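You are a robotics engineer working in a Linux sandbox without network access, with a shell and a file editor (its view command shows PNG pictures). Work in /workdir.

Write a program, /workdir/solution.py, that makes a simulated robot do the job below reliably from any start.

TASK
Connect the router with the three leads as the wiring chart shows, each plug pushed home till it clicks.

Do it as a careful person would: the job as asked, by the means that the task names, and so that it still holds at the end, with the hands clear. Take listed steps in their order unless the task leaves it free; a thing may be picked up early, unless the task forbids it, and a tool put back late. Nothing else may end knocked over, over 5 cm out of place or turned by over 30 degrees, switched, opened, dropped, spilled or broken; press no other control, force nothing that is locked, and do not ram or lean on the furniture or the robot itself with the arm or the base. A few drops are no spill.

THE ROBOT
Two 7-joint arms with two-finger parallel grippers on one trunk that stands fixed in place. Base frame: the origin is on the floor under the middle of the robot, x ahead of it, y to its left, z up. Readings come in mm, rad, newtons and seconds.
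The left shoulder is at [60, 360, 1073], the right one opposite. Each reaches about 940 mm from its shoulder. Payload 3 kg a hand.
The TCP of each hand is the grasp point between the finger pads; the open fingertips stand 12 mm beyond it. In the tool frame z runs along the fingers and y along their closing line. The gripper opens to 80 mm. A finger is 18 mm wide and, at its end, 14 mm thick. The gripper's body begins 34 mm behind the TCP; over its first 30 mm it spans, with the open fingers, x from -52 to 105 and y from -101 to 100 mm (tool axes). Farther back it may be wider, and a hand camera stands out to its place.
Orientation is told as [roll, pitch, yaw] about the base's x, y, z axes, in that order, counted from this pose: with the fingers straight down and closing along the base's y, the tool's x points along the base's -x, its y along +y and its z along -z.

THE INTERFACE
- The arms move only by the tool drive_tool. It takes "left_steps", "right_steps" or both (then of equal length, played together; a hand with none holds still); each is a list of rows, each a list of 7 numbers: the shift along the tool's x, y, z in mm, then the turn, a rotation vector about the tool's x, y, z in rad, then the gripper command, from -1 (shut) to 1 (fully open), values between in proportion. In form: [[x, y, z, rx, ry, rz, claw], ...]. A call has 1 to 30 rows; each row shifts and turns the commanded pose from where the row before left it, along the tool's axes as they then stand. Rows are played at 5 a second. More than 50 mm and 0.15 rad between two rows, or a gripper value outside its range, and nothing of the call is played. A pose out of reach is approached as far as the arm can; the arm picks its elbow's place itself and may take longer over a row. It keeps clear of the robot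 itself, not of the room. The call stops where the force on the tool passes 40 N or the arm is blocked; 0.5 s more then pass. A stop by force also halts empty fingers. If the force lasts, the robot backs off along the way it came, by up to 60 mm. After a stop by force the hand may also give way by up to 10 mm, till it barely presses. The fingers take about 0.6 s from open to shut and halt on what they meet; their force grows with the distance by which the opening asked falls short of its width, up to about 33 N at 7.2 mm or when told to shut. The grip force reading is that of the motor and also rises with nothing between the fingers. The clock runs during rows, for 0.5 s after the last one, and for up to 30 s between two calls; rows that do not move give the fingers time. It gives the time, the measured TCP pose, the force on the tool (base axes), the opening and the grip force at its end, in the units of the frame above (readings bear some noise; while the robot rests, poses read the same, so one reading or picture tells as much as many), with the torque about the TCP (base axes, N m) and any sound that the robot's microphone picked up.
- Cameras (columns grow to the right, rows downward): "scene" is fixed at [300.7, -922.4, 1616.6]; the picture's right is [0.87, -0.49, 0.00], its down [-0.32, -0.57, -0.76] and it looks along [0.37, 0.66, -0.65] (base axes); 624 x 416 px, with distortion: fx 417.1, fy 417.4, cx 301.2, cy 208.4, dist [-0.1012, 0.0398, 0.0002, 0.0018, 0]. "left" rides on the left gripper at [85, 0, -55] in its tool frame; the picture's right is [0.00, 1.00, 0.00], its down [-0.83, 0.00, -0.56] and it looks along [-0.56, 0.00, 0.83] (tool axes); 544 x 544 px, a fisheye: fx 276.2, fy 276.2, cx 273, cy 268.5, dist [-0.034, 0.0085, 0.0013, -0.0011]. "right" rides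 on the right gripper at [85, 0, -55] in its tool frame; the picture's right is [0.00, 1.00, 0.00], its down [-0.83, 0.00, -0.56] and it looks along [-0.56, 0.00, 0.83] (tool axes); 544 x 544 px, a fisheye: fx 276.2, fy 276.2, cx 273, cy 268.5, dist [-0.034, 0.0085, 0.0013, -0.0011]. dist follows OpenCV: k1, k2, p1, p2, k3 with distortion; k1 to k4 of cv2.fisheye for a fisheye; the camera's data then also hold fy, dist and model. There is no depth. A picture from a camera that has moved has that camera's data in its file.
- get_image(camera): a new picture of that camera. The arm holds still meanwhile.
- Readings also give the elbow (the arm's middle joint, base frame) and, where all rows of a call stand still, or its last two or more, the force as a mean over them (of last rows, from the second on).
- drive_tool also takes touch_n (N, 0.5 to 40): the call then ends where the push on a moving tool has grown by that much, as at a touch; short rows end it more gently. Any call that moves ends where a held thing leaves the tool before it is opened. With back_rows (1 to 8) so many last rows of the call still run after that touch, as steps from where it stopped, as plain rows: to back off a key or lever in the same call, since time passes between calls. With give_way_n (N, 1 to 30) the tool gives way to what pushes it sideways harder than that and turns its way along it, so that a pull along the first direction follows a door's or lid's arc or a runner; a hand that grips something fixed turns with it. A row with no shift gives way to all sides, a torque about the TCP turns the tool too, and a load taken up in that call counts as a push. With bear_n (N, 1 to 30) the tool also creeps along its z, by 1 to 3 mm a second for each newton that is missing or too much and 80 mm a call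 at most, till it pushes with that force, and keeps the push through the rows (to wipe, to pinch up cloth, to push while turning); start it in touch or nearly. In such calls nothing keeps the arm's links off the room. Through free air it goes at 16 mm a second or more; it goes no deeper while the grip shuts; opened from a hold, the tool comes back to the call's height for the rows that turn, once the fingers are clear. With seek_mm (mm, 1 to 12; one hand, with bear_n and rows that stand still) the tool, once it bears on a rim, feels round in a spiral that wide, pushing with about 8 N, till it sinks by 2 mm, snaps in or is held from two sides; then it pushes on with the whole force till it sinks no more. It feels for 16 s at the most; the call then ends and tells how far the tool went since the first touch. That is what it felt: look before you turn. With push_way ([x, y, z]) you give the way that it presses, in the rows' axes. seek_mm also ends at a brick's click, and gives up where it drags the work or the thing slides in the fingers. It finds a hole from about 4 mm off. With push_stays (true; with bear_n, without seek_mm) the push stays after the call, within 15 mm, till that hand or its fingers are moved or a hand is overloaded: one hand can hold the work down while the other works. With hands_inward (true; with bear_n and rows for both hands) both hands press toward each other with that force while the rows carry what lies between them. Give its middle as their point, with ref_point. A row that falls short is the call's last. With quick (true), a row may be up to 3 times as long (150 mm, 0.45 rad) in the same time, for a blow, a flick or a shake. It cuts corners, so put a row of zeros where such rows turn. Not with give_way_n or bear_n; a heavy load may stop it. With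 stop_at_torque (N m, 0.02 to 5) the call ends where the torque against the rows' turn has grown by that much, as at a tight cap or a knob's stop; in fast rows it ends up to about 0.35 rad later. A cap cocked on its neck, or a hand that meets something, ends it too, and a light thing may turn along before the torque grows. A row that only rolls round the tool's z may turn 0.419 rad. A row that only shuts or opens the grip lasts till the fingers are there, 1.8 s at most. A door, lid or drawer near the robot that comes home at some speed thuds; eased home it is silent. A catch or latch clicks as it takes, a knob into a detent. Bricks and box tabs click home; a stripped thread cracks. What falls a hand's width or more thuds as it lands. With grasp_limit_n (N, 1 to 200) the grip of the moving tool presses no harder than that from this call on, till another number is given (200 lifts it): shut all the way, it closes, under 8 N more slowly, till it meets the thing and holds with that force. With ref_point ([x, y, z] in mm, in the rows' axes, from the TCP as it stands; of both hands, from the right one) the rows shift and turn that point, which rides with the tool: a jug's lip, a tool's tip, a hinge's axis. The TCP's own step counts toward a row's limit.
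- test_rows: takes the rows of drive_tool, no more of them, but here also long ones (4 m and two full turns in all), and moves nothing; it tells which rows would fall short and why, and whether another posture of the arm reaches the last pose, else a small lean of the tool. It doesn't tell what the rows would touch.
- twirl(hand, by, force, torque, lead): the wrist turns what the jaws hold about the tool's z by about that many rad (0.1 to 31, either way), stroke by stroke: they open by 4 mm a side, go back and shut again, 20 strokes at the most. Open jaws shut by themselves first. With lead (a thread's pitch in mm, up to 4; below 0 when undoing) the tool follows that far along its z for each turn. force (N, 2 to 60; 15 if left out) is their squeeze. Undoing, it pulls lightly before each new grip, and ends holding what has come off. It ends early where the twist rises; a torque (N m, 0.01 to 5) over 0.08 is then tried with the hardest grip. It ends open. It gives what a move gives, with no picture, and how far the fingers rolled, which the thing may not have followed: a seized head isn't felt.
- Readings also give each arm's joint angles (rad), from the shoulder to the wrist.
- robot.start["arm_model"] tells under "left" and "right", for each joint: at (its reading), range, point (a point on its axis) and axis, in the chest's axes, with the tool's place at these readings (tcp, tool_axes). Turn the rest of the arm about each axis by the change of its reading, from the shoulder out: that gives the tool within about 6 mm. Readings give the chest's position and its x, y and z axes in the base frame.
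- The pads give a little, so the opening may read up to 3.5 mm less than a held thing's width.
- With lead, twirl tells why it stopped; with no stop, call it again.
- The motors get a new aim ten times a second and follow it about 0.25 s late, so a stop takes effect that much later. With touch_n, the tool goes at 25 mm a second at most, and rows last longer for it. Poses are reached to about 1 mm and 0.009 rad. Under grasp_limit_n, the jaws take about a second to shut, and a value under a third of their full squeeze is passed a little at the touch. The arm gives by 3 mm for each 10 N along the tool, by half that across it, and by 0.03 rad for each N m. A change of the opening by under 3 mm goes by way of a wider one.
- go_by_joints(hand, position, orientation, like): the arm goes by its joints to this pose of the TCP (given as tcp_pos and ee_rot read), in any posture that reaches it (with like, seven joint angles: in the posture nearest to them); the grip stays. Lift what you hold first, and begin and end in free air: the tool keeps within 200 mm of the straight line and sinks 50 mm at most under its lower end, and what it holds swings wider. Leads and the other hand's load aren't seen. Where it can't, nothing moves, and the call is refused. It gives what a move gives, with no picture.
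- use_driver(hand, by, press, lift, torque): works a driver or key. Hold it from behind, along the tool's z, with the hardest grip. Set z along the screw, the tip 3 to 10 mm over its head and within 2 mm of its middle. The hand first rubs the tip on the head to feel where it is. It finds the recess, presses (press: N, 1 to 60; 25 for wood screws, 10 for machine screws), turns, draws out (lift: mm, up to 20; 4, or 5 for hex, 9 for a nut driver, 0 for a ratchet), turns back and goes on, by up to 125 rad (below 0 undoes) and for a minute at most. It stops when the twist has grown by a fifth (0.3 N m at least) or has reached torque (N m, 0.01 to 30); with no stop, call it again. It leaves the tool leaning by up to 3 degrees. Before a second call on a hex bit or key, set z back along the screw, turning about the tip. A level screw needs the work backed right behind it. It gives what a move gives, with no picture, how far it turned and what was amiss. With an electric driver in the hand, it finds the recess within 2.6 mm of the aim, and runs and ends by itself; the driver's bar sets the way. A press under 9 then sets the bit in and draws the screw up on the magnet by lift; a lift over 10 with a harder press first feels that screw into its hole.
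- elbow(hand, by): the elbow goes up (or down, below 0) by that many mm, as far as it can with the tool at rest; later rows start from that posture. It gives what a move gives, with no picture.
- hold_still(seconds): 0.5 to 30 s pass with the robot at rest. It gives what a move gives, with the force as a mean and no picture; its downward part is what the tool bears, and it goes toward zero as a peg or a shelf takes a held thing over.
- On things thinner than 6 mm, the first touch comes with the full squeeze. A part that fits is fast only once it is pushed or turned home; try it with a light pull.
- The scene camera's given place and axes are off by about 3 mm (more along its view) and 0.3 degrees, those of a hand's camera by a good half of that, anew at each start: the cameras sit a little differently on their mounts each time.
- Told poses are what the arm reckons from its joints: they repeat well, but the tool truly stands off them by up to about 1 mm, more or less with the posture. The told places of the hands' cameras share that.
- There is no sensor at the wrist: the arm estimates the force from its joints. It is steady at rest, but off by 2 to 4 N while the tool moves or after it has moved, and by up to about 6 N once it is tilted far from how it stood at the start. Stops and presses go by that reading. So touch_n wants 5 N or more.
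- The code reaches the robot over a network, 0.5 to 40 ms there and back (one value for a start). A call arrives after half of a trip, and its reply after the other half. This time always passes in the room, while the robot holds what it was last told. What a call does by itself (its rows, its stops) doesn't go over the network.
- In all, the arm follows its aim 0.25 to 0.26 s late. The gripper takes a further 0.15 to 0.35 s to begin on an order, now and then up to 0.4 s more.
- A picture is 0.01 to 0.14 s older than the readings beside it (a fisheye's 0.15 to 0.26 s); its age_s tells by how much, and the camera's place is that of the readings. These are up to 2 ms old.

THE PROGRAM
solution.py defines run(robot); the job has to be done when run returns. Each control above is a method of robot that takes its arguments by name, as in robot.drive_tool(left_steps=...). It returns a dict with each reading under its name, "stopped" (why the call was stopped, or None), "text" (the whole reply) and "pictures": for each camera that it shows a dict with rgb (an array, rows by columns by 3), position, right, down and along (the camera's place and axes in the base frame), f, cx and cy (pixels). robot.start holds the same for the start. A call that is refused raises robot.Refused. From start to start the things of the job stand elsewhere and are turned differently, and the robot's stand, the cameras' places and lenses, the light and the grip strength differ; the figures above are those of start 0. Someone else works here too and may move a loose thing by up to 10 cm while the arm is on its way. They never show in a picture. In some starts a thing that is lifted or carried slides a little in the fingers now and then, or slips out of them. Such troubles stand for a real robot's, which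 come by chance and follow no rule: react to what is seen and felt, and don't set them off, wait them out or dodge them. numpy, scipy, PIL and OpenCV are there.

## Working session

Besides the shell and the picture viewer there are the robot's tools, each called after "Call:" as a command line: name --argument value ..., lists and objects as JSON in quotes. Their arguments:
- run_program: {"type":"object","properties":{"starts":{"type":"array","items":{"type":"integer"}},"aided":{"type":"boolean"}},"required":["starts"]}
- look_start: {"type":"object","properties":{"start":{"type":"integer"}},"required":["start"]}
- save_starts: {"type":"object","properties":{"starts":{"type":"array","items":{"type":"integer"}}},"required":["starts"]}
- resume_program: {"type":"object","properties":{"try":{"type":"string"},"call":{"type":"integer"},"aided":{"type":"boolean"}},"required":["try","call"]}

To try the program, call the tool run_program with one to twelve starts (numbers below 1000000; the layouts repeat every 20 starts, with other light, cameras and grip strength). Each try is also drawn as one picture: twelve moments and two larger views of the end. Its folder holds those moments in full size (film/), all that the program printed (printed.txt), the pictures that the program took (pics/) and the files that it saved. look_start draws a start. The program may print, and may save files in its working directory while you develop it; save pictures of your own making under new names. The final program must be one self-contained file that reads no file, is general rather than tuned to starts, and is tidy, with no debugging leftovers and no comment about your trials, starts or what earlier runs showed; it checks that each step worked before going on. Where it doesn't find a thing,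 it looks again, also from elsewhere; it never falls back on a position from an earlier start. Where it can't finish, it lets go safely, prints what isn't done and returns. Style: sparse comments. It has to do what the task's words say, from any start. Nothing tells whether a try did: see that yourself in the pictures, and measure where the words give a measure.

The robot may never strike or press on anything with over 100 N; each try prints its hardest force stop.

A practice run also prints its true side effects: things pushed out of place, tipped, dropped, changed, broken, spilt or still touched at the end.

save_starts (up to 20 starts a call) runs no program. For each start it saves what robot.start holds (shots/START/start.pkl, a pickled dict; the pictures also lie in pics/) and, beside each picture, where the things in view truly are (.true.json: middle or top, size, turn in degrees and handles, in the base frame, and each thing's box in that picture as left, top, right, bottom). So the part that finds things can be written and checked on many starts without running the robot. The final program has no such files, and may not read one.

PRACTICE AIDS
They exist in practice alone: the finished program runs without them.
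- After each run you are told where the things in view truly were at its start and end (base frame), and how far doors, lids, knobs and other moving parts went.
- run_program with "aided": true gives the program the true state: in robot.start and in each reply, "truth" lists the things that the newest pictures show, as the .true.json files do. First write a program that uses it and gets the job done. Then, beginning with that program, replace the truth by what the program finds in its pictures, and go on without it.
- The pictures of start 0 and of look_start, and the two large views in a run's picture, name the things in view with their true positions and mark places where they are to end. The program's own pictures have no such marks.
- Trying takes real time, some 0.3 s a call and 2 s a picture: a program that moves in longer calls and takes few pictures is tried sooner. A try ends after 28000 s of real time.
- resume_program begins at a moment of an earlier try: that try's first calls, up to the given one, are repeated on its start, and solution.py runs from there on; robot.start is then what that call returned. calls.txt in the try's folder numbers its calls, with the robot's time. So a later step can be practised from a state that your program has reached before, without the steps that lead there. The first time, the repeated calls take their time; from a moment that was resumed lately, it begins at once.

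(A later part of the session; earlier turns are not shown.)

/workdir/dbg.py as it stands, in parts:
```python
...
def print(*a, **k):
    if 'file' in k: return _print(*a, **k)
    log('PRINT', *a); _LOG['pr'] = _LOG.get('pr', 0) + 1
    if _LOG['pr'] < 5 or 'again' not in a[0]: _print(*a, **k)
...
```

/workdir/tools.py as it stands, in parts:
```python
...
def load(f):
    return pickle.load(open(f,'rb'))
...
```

View /workdir/runs/048_start151/film.png

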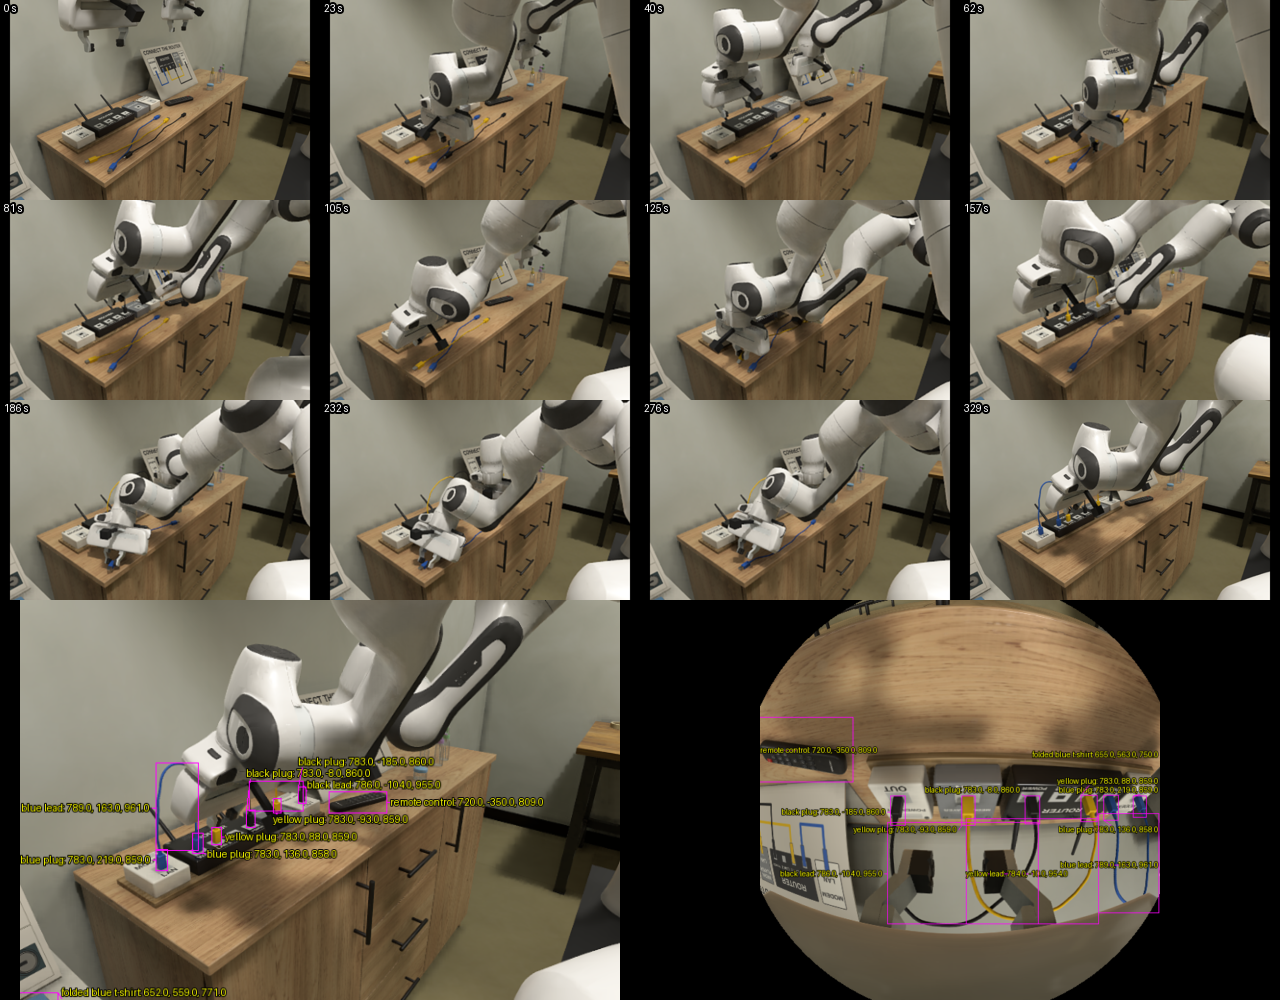

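Call:
run_program --starts '[160,161,162,163,164,165,166,167,168,169]'

```text
start 160: the program ran to its end; ended at 196 s after 154 calls; force stops 0; side effects: none; picture: runs/049_start160/film.png
truly, at the start (base frame, mm): blue lead middle [694.0, -12.0, 803.0]; blue plug middle [697.0, 180.0, 806.0], turned -1.0 degrees; blue plug middle [692.0, -205.0, 806.0], turned 179.0 degrees; yellow lead middle [598.0, 0.0, 803.0]; yellow plug middle [603.0, 193.0, 806.0], turned -1.0 degrees; yellow plug middle [594.0, -192.0, 806.0], turned 179.0 degrees; black lead middle [621.0, -152.0, 803.0]; black plug middle [632.0, 38.0, 806.0], turned -3.0 degrees; black plug middle [610.0, -343.0, 806.0], turned 177.0 degrees
truly, at the end (base frame, mm): blue lead middle [786.0, 119.0, 962.0]; blue plug middle [783.0, 169.0, 858.0], turned 90.0 degrees; blue plug middle [783.0, 86.0, 858.0], turned 91.0 degrees; yellow lead middle [787.0, -60.0, 954.0]; yellow plug middle [783.0, 38.0, 859.0], turned 90.0 degrees; yellow plug middle [783.0, -143.0, 858.0], turned 90.0 degrees; black lead middle [785.0, -154.0, 955.0]; black plug middle [783.0, -58.0, 860.0], turned 89.0 degrees; black plug middle [783.0, -235.0, 860.0], turned 90.0 degrees; remote control middle [720.0, -400.0, 809.0], turned 160.0 degrees; folded blue t-shirt middle [652.0, 509.0, 771.0], turned -89.0 degrees
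truly, parts that move: top sideboard drawer slides from 0 (shut) to 308 (open) mm: 0 at the start, 0 to 0 on the way, 0 at the end; left sideboard door turns from 0 (shut) to 108 (open) degrees: 0 at the start, 0 to 0 on the way, 0 at the end; middle sideboard drawer slides from 0 (shut) to 308 (open) mm: 0 at the start, 0 to 0 on the way, 0 at the end; yellow spray button slides from 0 (shut) to 5 (open) mm: -0 at the start, -0 to -0 on the way, -0 at the end

start 161: the program ran to its end; ended at 256 s after 189 calls; force stops 0; side effects: none; picture: runs/049_start161/film.png
truly, at the start (base frame, mm): blue lead middle [658.0, 3.0, 804.0]; blue plug middle [601.0, 186.0, 806.0], turned 12.0 degrees; blue plug middle [708.0, -181.0, 806.0], turned -171.0 degrees; yellow lead middle [654.0, -2.0, 803.0]; yellow plug middle [667.0, 189.0, 806.0], turned -7.0 degrees; yellow plug middle [666.0, -194.0, 806.0], turned -172.0 degrees; black lead middle [611.0, -84.0, 803.0]; black plug middle [630.0, 101.0, 807.0], turned -17.0 degrees; black plug middle [646.0, -269.0, 806.0], turned -161.0 degrees; remote control middle [720.0, -400.0, 809.0], turned 160.0 degrees
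truly, at the end (base frame, mm): blue lead middle [787.0, 119.0, 962.0]; blue plug middle [783.0, 170.0, 858.0], turned 90.0 degrees; blue plug middle [783.0, 87.0, 858.0], turned 90.0 degrees; yellow lead middle [786.0, -60.0, 954.0]; yellow plug middle [783.0, 38.0, 859.0], turned 90.0 degrees; yellow plug middle [783.0, -143.0, 859.0], turned 90.0 degrees; black lead middle [788.0, -154.0, 955.0]; black plug middle [783.0, -58.0, 860.0], turned 90.0 degrees; black plug middle [783.0, -235.0, 860.0], turned 91.0 degrees; remote control middle [720.0, -400.0, 809.0], turned 160.0 degrees; folded blue t-shirt middle [652.0, 509.0, 771.0], turned -89.0 degrees
truly, parts that move: top sideboard drawer slides from 0 (shut) to 308 (open) mm: 0 at the start, 0 to 0 on the way, 0 at the end; yellow spray button slides from 0 (shut) to 5 (open) mm: -0 at the start, -0 to -0 on the way, -0 at the end; left sideboard door turns from 0 (shut) to 108 (open) degrees: 0 at the start, 0 to 0 on the way, 0 at the end

start 162: the program ran to its end; ended at 215 s after 165 calls; force stops 0; side effects: none; picture: runs/049_start162/film.png
truly, at the start (base frame, mm): blue lead middle [708.0, -26.0, 803.0]; blue plug middle [719.0, 166.0, 806.0], turned -3.0 degrees; blue plug middle [697.0, -218.0, 806.0], turned 177.0 degrees; yellow lead middle [646.0, -1.0, 803.0]; yellow plug middle [633.0, 191.0, 806.0], turned 4.0 degrees; yellow plug middle [659.0, -193.0, 806.0], turned -176.0 degrees; black lead middle [605.0, -146.0, 803.0]; black plug middle [606.0, 45.0, 806.0], turned 0.0 degrees; black plug middle [604.0, -337.0, 806.0], turned 180.0 degrees; remote control middle [720.0, -400.0, 809.0], turned 160.0 degrees
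truly, at the end (base frame, mm): blue lead middle [785.0, 119.0, 962.0]; blue plug middle [783.0, 169.0, 859.0], turned 90.0 degrees; blue plug middle [783.0, 86.0, 859.0], turned 91.0 degrees; yellow lead middle [784.0, -60.0, 954.0]; yellow plug middle [783.0, 38.0, 859.0], turned 90.0 degrees; yellow plug middle [783.0, -143.0, 859.0], turned 91.0 degrees; black lead middle [786.0, -154.0, 955.0]; black plug middle [783.0, -58.0, 860.0], turned 89.0 degrees; black plug middle [782.0, -235.0, 860.0], turned 90.0 degrees; remote control middle [720.0, -400.0, 809.0], turned 160.0 degrees; folded blue t-shirt middle [652.0, 508.0, 771.0], turned -89.0 degrees
truly, parts that move: top sideboard drawer slides from 0 (shut) to 308 (open) mm: 0 at the start, 0 to 0 on the way, 0 at the end; left sideboard door turns from 0 (shut) to 108 (open) degrees: 0 at the start, 0 to 0 on the way, 0 at the end; yellow spray button slides from 0 (shut) to 5 (open) mm: -0 at the start, -0 to -0 on the way, -0 at the end

start 163: the program ran to its end; ended at 233 s after 184 calls; force stops 0; side effects: none; picture: runs/049_start163/film.png
truly, at the start (base frame, mm): blue lead middle [712.0, 65.0, 803.0]; blue plug middle [717.0, 257.0, 806.0], turned -2.0 degrees; blue plug middle [706.0, -127.0, 806.0], turned 178.0 degrees; yellow lead middle [651.0, 34.0, 803.0]; yellow plug middle [647.0, 227.0, 806.0], turned 1.0 degrees; yellow plug middle [655.0, -158.0, 806.0], turned -179.0 degrees; black lead middle [619.0, -56.0, 803.0]; black plug middle [624.0, 135.0, 806.0], turned -1.0 degrees; black plug middle [615.0, -247.0, 806.0], turned 179.0 degrees; remote control middle [720.0, -350.0, 809.0], turned 160.0 degrees; wiring chart middle [884.0,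 -505.0, 933.0], turned -90.0 degrees
truly, at the end (base frame, mm): blue lead middle [787.0, 169.0, 962.0]; blue plug middle [783.0, 219.0, 858.0], turned 90.0 degrees; blue plug middle [783.0, 136.0, 858.0], turned 90.0 degrees; yellow lead middle [786.0, -10.0, 954.0]; yellow plug middle [783.0, 88.0, 858.0], turned 90.0 degrees; yellow plug middle [783.0, -93.0, 858.0], turned 90.0 degrees; black lead middle [789.0, -104.0, 955.0]; black plug middle [783.0, -8.0, 860.0], turned 89.0 degrees; black plug middle [783.0, -185.0, 860.0], turned 90.0 degrees; remote control middle [720.0, -350.0, 809.0], turned 160.0 degrees; folded blue t-shirt middle [652.0, 559.0, 771.0], turned -89.0 degrees
truly, parts that move: top sideboard drawer slides from 0 (shut) to 308 (open) mm: 0 at the start, 0 to 0 on the way, 0 at the end; yellow spray button slides from 0 (shut) to 5 (open) mm: -0 at the start, -0 to -0 on the way, -0 at the end; left sideboard door turns from 0 (shut) to 108 (open) degrees: 0 at the start, 0 to 0 on the way, 0 at the end

start 164: the program ran to its end; ended at 293 s after 222 calls; force stops 0; side effects: none; picture: runs/049_start164/film.png
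truly, at the start (base frame, mm): blue lead middle [712.0, -3.0, 803.0]; blue plug middle [702.0, 190.0, 806.0], turned 3.0 degrees; blue plug middle [732.0, -194.0, 806.0], turned -171.0 degrees; yellow lead middle [653.0, -1.0, 803.0]; yellow plug middle [641.0, 190.0, 806.0], turned 0.0 degrees; yellow plug middle [700.0, -187.0, 806.0], turned -159.0 degrees; black lead middle [620.0, -138.0, 803.0]; black plug middle [614.0, 53.0, 806.0], turned 3.0 degrees; black plug middle [630.0, -329.0, 806.0], turned -177.0 degrees; remote control middle [720.0, -400.0, 809.0], turned 160.0 degrees
truly, at the end (base frame, mm): blue lead middle [785.0, 119.0, 962.0]; blue plug middle [783.0, 169.0, 858.0], turned 90.0 degrees; blue plug middle [783.0, 86.0, 859.0], turned 90.0 degrees; yellow lead middle [784.0, -60.0, 954.0]; yellow plug middle [783.0, 38.0, 859.0], turned 90.0 degrees; yellow plug middle [783.0, -143.0, 858.0], turned 90.0 degrees; black lead middle [786.0, -154.0, 955.0]; black plug middle [782.0, -58.0, 860.0], turned 89.0 degrees; black plug middle [783.0, -235.0, 860.0], turned 90.0 degrees; remote control middle [720.0, -400.0, 809.0], turned 160.0 degrees; folded blue t-shirt middle [652.0, 508.0, 771.0], turned -89.0 degrees; folded blue t-shirt middle [655.0, 512.0, 750.0], turned -91.0 degrees
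truly, parts that move: top sideboard drawer slides from 0 (shut) to 308 (open) mm: 0 at the start, 0 to 0 on the way, 0 at the end; yellow spray button slides from 0 (shut) to 5 (open) mm: -0 at the start, -0 to -0 on the way, -0 at the end; left sideboard door turns from 0 (shut) to 108 (open) degrees: 0 at the start, 0 to 0 on the way, 0 at the end; middle sideboard drawer slides from 0 (shut) to 308 (open) mm: 0 at the start, 0 to 0 on the way, 0 at the end

start 165: the program ran to its end; ended at 217 s after 165 calls; force stops 0; side effects: none; picture: runs/049_start165/film.png
truly, at the start (base frame, mm): blue lead middle [709.0, 43.0, 803.0]; blue plug middle [709.0, 236.0, 806.0], turned 0.0 degrees; blue plug middle [709.0, -149.0, 806.0], turned 180.0 degrees; yellow lead middle [655.0, 87.0, 803.0]; yellow plug middle [633.0, 278.0, 806.0], turned 6.0 degrees; yellow plug middle [676.0, -104.0, 806.0], turned -174.0 degrees; black lead middle [609.0, -17.0, 803.0]; black plug middle [599.0, 174.0, 806.0], turned 3.0 degrees; black plug middle [619.0, -207.0, 806.0], turned -177.0 degrees; remote control middle [720.0, -300.0, 809.0], turned 160.0 degrees; wiring chart middle [878.0, -478.0, 933.0], turned -90.0 degrees; blue pot lid middle [680.0, -600.0, 831.0], turned 90.0 degrees
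truly, at the end (base frame, mm): blue lead middle [785.0, 219.0, 962.0]; blue plug middle [783.0, 269.0, 859.0], turned 90.0 degrees; blue plug middle [783.0, 186.0, 859.0], turned 90.0 degrees; yellow lead middle [785.0, 41.0, 954.0]; yellow plug middle [783.0, 138.0, 859.0], turned 90.0 degrees; yellow plug middle [783.0, -43.0, 858.0], turned 90.0 degrees; black lead middle [788.0, -54.0, 955.0]; black plug middle [783.0, 42.0, 860.0], turned 90.0 degrees; black plug middle [783.0, -135.0, 860.0], turned 90.0 degrees; remote control middle [720.0, -300.0, 809.0], turned 160.0 degrees; folded blue t-shirt middle [652.0, 608.0, 771.0], turned -89.0 degrees
truly, parts that move: top sideboard drawer slides from 0 (shut) to 308 (open) mm: 0 at the start, 0 to 0 on the way, 0 at the end; left sideboard door turns from 0 (shut) to 108 (open) degrees: 0 at the start, 0 to 0 on the way, 0 at the end; yellow spray button slides from 0 (shut) to 5 (open) mm: -0 at the start, -0 to -0 on the way, -0 at the end

start 166: the program ran to its end; ended at 475 s after 337 calls; force stops 0; side effects: none; picture: runs/049_start166/film.png
truly, at the start (base frame, mm): blue lead middle [693.0, 15.0, 803.0]; blue plug middle [672.0, 206.0, 806.0], turned 6.0 degrees; blue plug middle [714.0, -176.0, 806.0], turned -174.0 degrees; yellow lead middle [641.0, -10.0, 803.0]; yellow plug middle [609.0, 180.0, 806.0], turned 9.0 degrees; yellow plug middle [672.0, -199.0, 806.0], turned -171.0 degrees; black lead middle [620.0, -109.0, 803.0]; black plug middle [582.0, 78.0, 806.0], turned 18.0 degrees; black plug middle [634.0, -299.0, 806.0], turned -178.0 degrees; remote control middle [720.0, -400.0, 809.0], turned 160.0 degrees
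truly, at the end (base frame, mm): blue lead middle [800.0, 115.0, 959.0]; blue plug middle [782.0, 169.0, 859.0], turned 89.0 degrees; blue plug middle [783.0, 86.0, 858.0], turned 90.0 degrees; yellow lead middle [784.0, -64.0, 953.0]; yellow plug middle [783.0, 38.0, 859.0], turned 90.0 degrees; yellow plug middle [783.0, -143.0, 859.0], turned 90.0 degrees; black lead middle [787.0, -154.0, 955.0]; black plug middle [783.0, -58.0, 860.0], turned 90.0 degrees; black plug middle [783.0, -235.0, 860.0], turned 90.0 degrees; remote control middle [720.0, -400.0, 809.0], turned 160.0 degrees; folded blue t-shirt middle [652.0, 508.0, 771.0], turned -89.0 degrees
truly, parts that move: top sideboard drawer slides from 0 (shut) to 308 (open) mm: 0 at the start, 0 to 0 on the way, 0 at the end; left sideboard door turns from 0 (shut) to 108 (open) degrees: 0 at the start, 0 to 0 on the way, 0 at the end
Trying again: the yellow plug has slid in the left hand
Trying again: the plug slipped out of the right hand
Trying again: the blue plug has slid in the left hand
Trying again: the blue plug has slid in the left hand

start 167: the program ran to its end; ended at 211 s after 168 calls; force stops 0; side effects: none; picture: runs/049_start167/film.png
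truly, at the start (base frame, mm): blue lead middle [660.0, -44.0, 803.0]; blue plug middle [654.0, 148.0, 806.0], turned 2.0 degrees; blue plug middle [666.0, -236.0, 806.0], turned -178.0 degrees; yellow lead middle [614.0, -65.0, 803.0]; yellow plug middle [597.0, 127.0, 806.0], turned 5.0 degrees; yellow plug middle [630.0, -256.0, 806.0], turned -175.0 degrees; black lead middle [569.0, -184.0, 803.0]; black plug middle [566.0, 7.0, 806.0], turned 1.0 degrees; black plug middle [573.0, -375.0, 806.0], turned -179.0 degrees; remote control middle [670.0, -450.0, 809.0], turned 160.0 degrees
truly, at the end (base frame, mm): blue lead middle [736.0, 69.0, 962.0]; blue plug middle [733.0, 119.0, 859.0], turned 90.0 degrees; blue plug middle [733.0, 36.0, 859.0], turned 90.0 degrees; yellow lead middle [735.0, -110.0, 954.0]; yellow plug middle [733.0, -12.0, 858.0], turned 91.0 degrees; yellow plug middle [733.0, -193.0, 858.0], turned 90.0 degrees; black lead middle [738.0, -204.0, 955.0]; black plug middle [733.0, -108.0, 860.0], turned 90.0 degrees; black plug middle [733.0, -285.0, 860.0], turned 91.0 degrees; remote control middle [670.0, -450.0, 809.0], turned 160.0 degrees; folded blue t-shirt middle [602.0, 458.0, 771.0], turned -89.0 degrees
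truly, parts that move: top sideboard drawer slides from 0 (shut) to 308 (open) mm: 0 at the start, 0 to 0 on the way, 0 at the end; left sideboard door turns from 0 (shut) to 108 (open) degrees: 0 at the start, 0 to 0 on the way, 0 at the end; middle sideboard drawer slides from 0 (shut) to 308 (open) mm: 0 at the start, 0 to 0 on the way, 0 at the end; yellow spray button slides from 0 (shut) to 5 (open) mm: -0 at the start, -0 to -0 on the way, -0 at the end

start 168: the program ran to its end; ended at 231 s after 176 calls; force stops 0; side effects: none; picture: runs/049_start168/film.png
truly, at the start (base frame, mm): blue lead middle [702.0, -48.0, 803.0]; blue plug middle [692.0, 144.0, 806.0], turned 3.0 degrees; blue plug middle [711.0, -241.0, 806.0], turned -177.0 degrees; yellow lead middle [652.0, -7.0, 803.0]; yellow plug middle [637.0, 185.0, 806.0], turned 4.0 degrees; yellow plug middle [666.0, -199.0, 806.0], turned -176.0 degrees; black lead middle [600.0, -18.0, 803.0]; black plug middle [605.0, 172.0, 806.0], turned -2.0 degrees; black plug middle [594.0, -209.0, 806.0], turned 178.0 degrees; remote control middle [720.0, -400.0, 809.0], turned 160.0 degrees
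truly, at the end (base frame, mm): blue lead middle [784.0, 119.0, 962.0]; blue plug middle [782.0, 169.0, 859.0], turned 90.0 degrees; blue plug middle [783.0, 86.0, 858.0], turned 90.0 degrees; yellow lead middle [787.0, -61.0, 954.0]; yellow plug middle [784.0, 38.0, 859.0], turned 90.0 degrees; yellow plug middle [783.0, -143.0, 858.0], turned 91.0 degrees; black lead middle [788.0, -154.0, 955.0]; black plug middle [783.0, -58.0, 860.0], turned 90.0 degrees; black plug middle [783.0, -235.0, 860.0], turned 91.0 degrees; remote control middle [720.0, -400.0, 809.0], turned 160.0 degrees; folded blue t-shirt middle [652.0, 508.0, 771.0], turned -89.0 degrees
truly, parts that move: top sideboard drawer slides from 0 (shut) to 308 (open) mm: 0 at the start, 0 to 0 on the way, 0 at the end; left sideboard door turns from 0 (shut) to 108 (open) degrees: 0 at the start, 0 to 0 on the way, 0 at the end

start 169: the program ran to its end; ended at 242 s after 181 calls; force stops 0; side effects: none; picture: runs/049_start169/film.png
truly, at the start (base frame, mm): blue lead middle [660.0, -104.0, 803.0]; blue plug middle [669.0, 88.0, 806.0], turned -3.0 degrees; blue plug middle [651.0, -296.0, 806.0], turned 177.0 degrees; yellow lead middle [604.0, -73.0, 803.0]; yellow plug middle [622.0, 119.0, 806.0], turned -5.0 degrees; yellow plug middle [586.0, -264.0, 806.0], turned 175.0 degrees; black lead middle [570.0, -170.0, 803.0]; black plug middle [582.0, 20.0, 806.0], turned -4.0 degrees; black plug middle [558.0, -361.0, 806.0], turned 176.0 degrees; remote control middle [670.0, -450.0, 809.0], turned 160.0 degrees
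truly, at the end (base frame, mm): blue lead middle [734.0, 68.0, 962.0]; blue plug middle [733.0, 119.0, 859.0], turned 89.0 degrees; blue plug middle [732.0, 36.0, 859.0], turned 90.0 degrees; yellow lead middle [735.0, -110.0, 954.0]; yellow plug middle [733.0, -12.0, 858.0], turned 90.0 degrees; yellow plug middle [733.0, -193.0, 859.0], turned 90.0 degrees; black lead middle [737.0, -204.0, 955.0]; black plug middle [733.0, -108.0, 860.0], turned 90.0 degrees; black plug middle [733.0, -285.0, 860.0], turned 90.0 degrees; remote control middle [670.0, -450.0, 809.0], turned 160.0 degrees; folded blue t-shirt middle [602.0, 458.0, 771.0], turned -89.0 degrees; folded blue t-shirt middle [605.0, 462.0, 750.0], turned -91.0 degrees
truly, parts that move: top sideboard drawer slides from 0 (shut) to 308 (open) mm: 0 at the start, 0 to 0 on the way, 0 at the end; yellow spray button slides from 0 (shut) to 5 (open) mm: -0 at the start, -0 to -0 on the way, -0 at the end; left sideboard door turns from 0 (shut) to 108 (open) degrees: 0 at the start, 0 to 0 on the way, 0 at the end
```

```bash
cd /workdir && cmp solution.py v/final_d.py && echo same && grep -nE "open\(|pickle|truth|dbg|import os|sleep" solution.py; grep -n "#" solution.py; python3 - <<'E'
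import ast,re
s=open('solution.py').read(); t=ast.parse(s)
names=[n.name for n in ast.walk(t) if isinstance(n,(ast.FunctionDef,ast.ClassDef))]
for n in t.body:
    if isinstance(n,ast.Assign):
        names+=[x.id for tg in n.targets for x in ast.walk(tg) if isinstance(x,ast.Name)]
    if isinstance(n,(ast.Import,ast.ImportFrom)):
        names+=[(a.asname or a.name) for a in n.names]
print("unused:",[n for n in names if len(re.findall(r'\b'+n+r'\b',s))<2])
print("longest line",max(map(len,s.splitlines())))
E
ls runs/049_start166 runs/049_start166/pics | head -30; ls runs/049_start166/film; ls shots | head -50; cat runs/04[89]_start*/printed.txt | sort | uniq -c; grep -c "snap" runs/04[89]_start*/calls.txt
```

```text
same
18:# Board frame, in mm: origin in the mouth of LAN 1, x away from the robot, y along the sockets, z up.
208:# Plug frame: origin in the middle of the body, x towards the nose, z up while it lies.
557:# Tool poses in the plug's frame. OFFER and HALF each cover half of the body, so one hand can pass it to the other.
563:# The shut hand as a rake, in the frame of the fingertips' near edge.
unused: ['__matmul__']
longest line 120
runs/049_start166:
calls.txt
film
film.png
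pics
printed.txt
solution.py

runs/049_start166/pics:
000_left.json
000_left.png
000_right.json
000_right.png
000_scene.json
000_scene.png
004_left.json
004_left.png
005_right.json
005_right.png
008_left.json
008_left.png
009_right.json
009_right.png
013_left.json
013_left.png
014_right.json
014_right.png
017_left.json
017_left.png
018_right.json
00_0s.png
01_25s.png
02_52s.png
03_79s.png
04_103s.png
05_129s.png
06_152s.png
07_192s.png
08_239s.png
09_297s.png
10_392s.png
11_475s.png
0
1
10
11
12
13
14
15
16
17
18
19
2
3
4
5
6
7
8
9
      2 Trying again: the blue plug has slid in the left hand
      4 Trying again: the plug slipped out of the right hand
      1 Trying again: the yellow plug has slid in the left hand
runs/048_start150/calls.txt:0
runs/048_start151/calls.txt:0
runs/048_start152/calls.txt:0
runs/048_start153/calls.txt:0
runs/048_start154/calls.txt:0
runs/048_start155/calls.txt:0
runs/048_start156/calls.txt:0
runs/048_start157/calls.txt:0
runs/048_start158/calls.txt:0
runs/048_start159/calls.txt:0
runs/049_start160/calls.txt:0
runs/049_start161/calls.txt:0
runs/049_start162/calls.txt:0
runs/049_start163/calls.txt:0
runs/049_start164/calls.txt:0
runs/049_start165/calls.txt:0
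runs/049_start166/calls.txt:0
runs/049_start167/calls.txt:0
runs/049_start168/calls.txt:0
runs/049_start169/calls.txt:0
```

View /workdir/runs/049_start166/film.png

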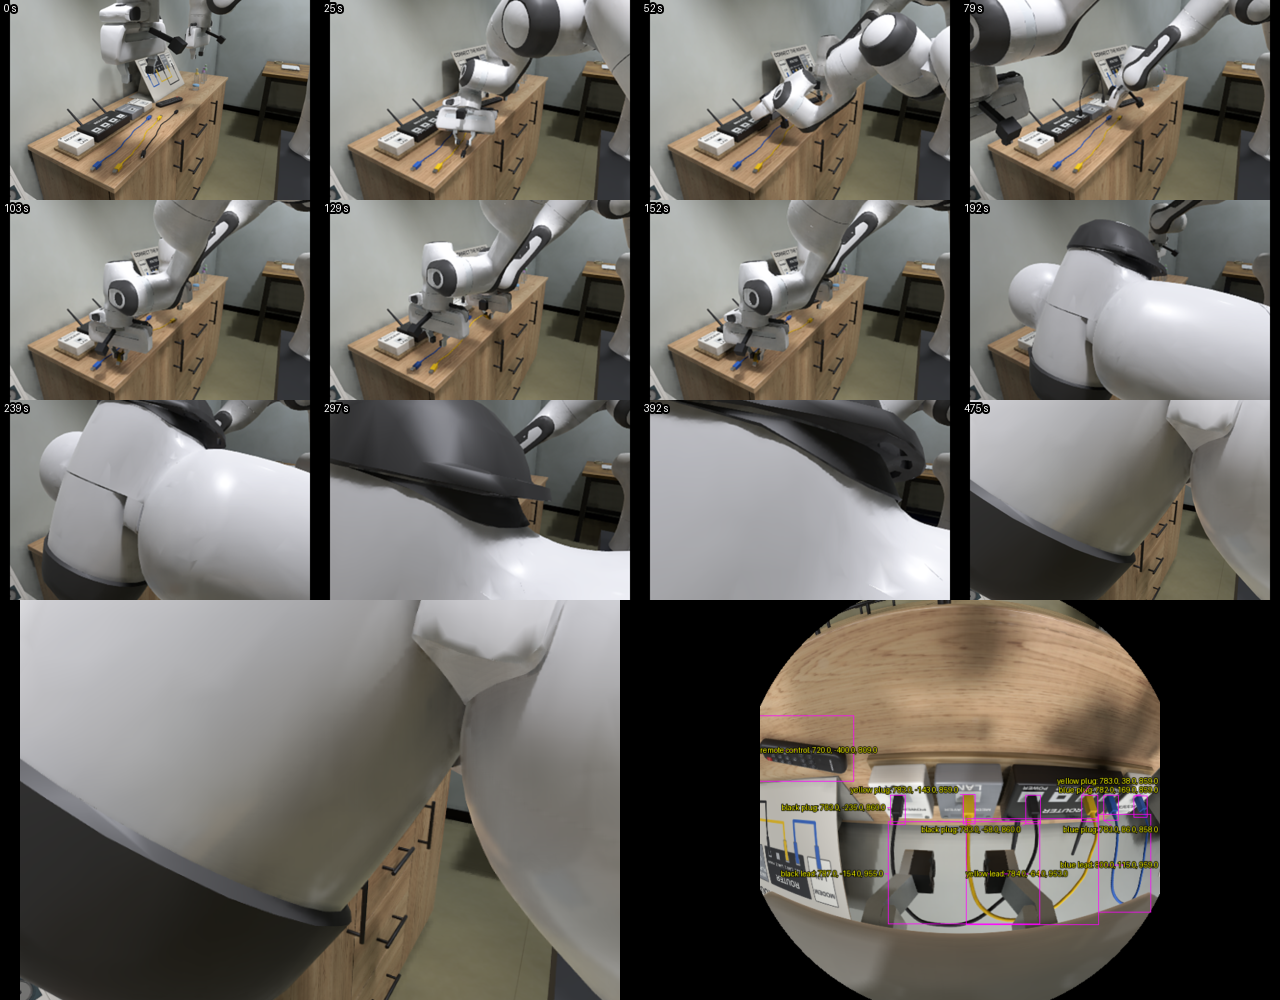

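```bash
cd /workdir && python3 - <<'E'
import json,glob,cv2,numpy as np,os
sh={**dict.fromkeys((0,1,2,4,6,8,12),(0,0)),**dict.fromkeys((3,10,11,13,14,16,19),(0,50)),**dict.fromkeys((5,15,18),(0,100)),17:(0,150),7:(-50,-50),9:(-50,-50)}
print(open('runs/049_start166/pics/000_right.json').read()[:700])
tiles=[]
for s in range(150,170):
    d=glob.glob(f'runs/04[89]_start{s}')[0]
    dx,dy=sh[s%20]
    c=np.array([882+dx,-565+dy,933.])
    up=np.array([np.sin(np.radians(15)),0,np.cos(np.radians(15))])
    u,v=np.meshgrid(np.linspace(-190,190,320),np.linspace(150,-130,236))
    P=c+u[...,None]*np.array([0,-1,0])+v[...,None]*up
    f=sorted(glob.glob(d+'/pics/*_right.json'))[-1]
    best=None
    for f in sorted(glob.glob(d+'/pics/*_right.json'))[:1]+[f]:
        pass
    f=d+'/pics/000_scene.json'
    j=json.load(open(f)); im=cv2.imread(f[:-5]+'.png')
    R=np.array([j['right'],j['down'],j['along']]); L=(P-np.array(j['position']))@R.T
    K=np.array([[j['f'],0,j['cx']],[0,j.get('fy',j['f']),j['cy']],[0,0,1]])
    px=cv2.projectPoints(L.reshape(-1,3),np.zeros(3),np.zeros(3),K,np.array(j['dist'],float))[0].reshape(236,320,2).astype(np.float32)
    t=cv2.remap(im,px[...,0],px[...,1],cv2.INTER_CUBIC); cv2.putText(t,str(s),(3,16),0,0.6,(0,0,255),2); tiles.append(t)
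cv2.imwrite('charts_all.png',np.vstack([np.hstack(tiles[i:i+5]) for i in range(0,20,5)]))
E
```

```text
{"position": [454.9, -278.3, 1149.5], "right": [0.0006, 1.0, 0.0001], "down": [0.8277, -0.0004, 0.5612], "along": [0.5612, -0.0003, -0.8277], "f": 276.2, "cx": 273.0, "cy": 268.5, "fy": 276.2, "dist": [-0.034, 0.0085, 0.0013, -0.0011], "model": "fisheye", "age_s": 0.227}
```

View /workdir/charts_all.png

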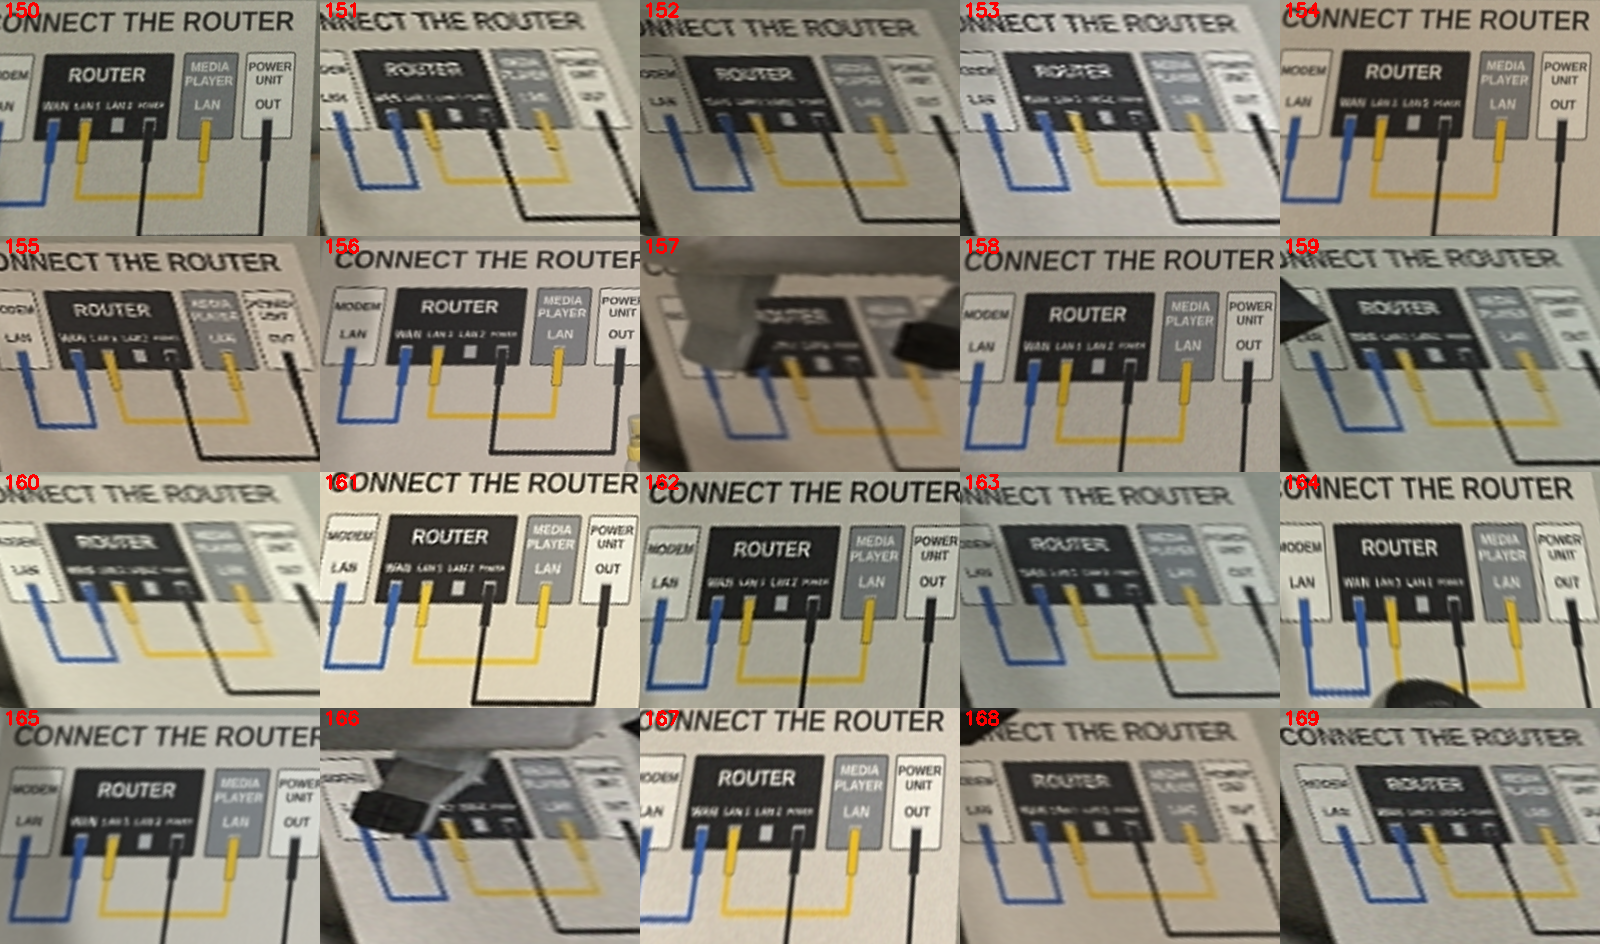

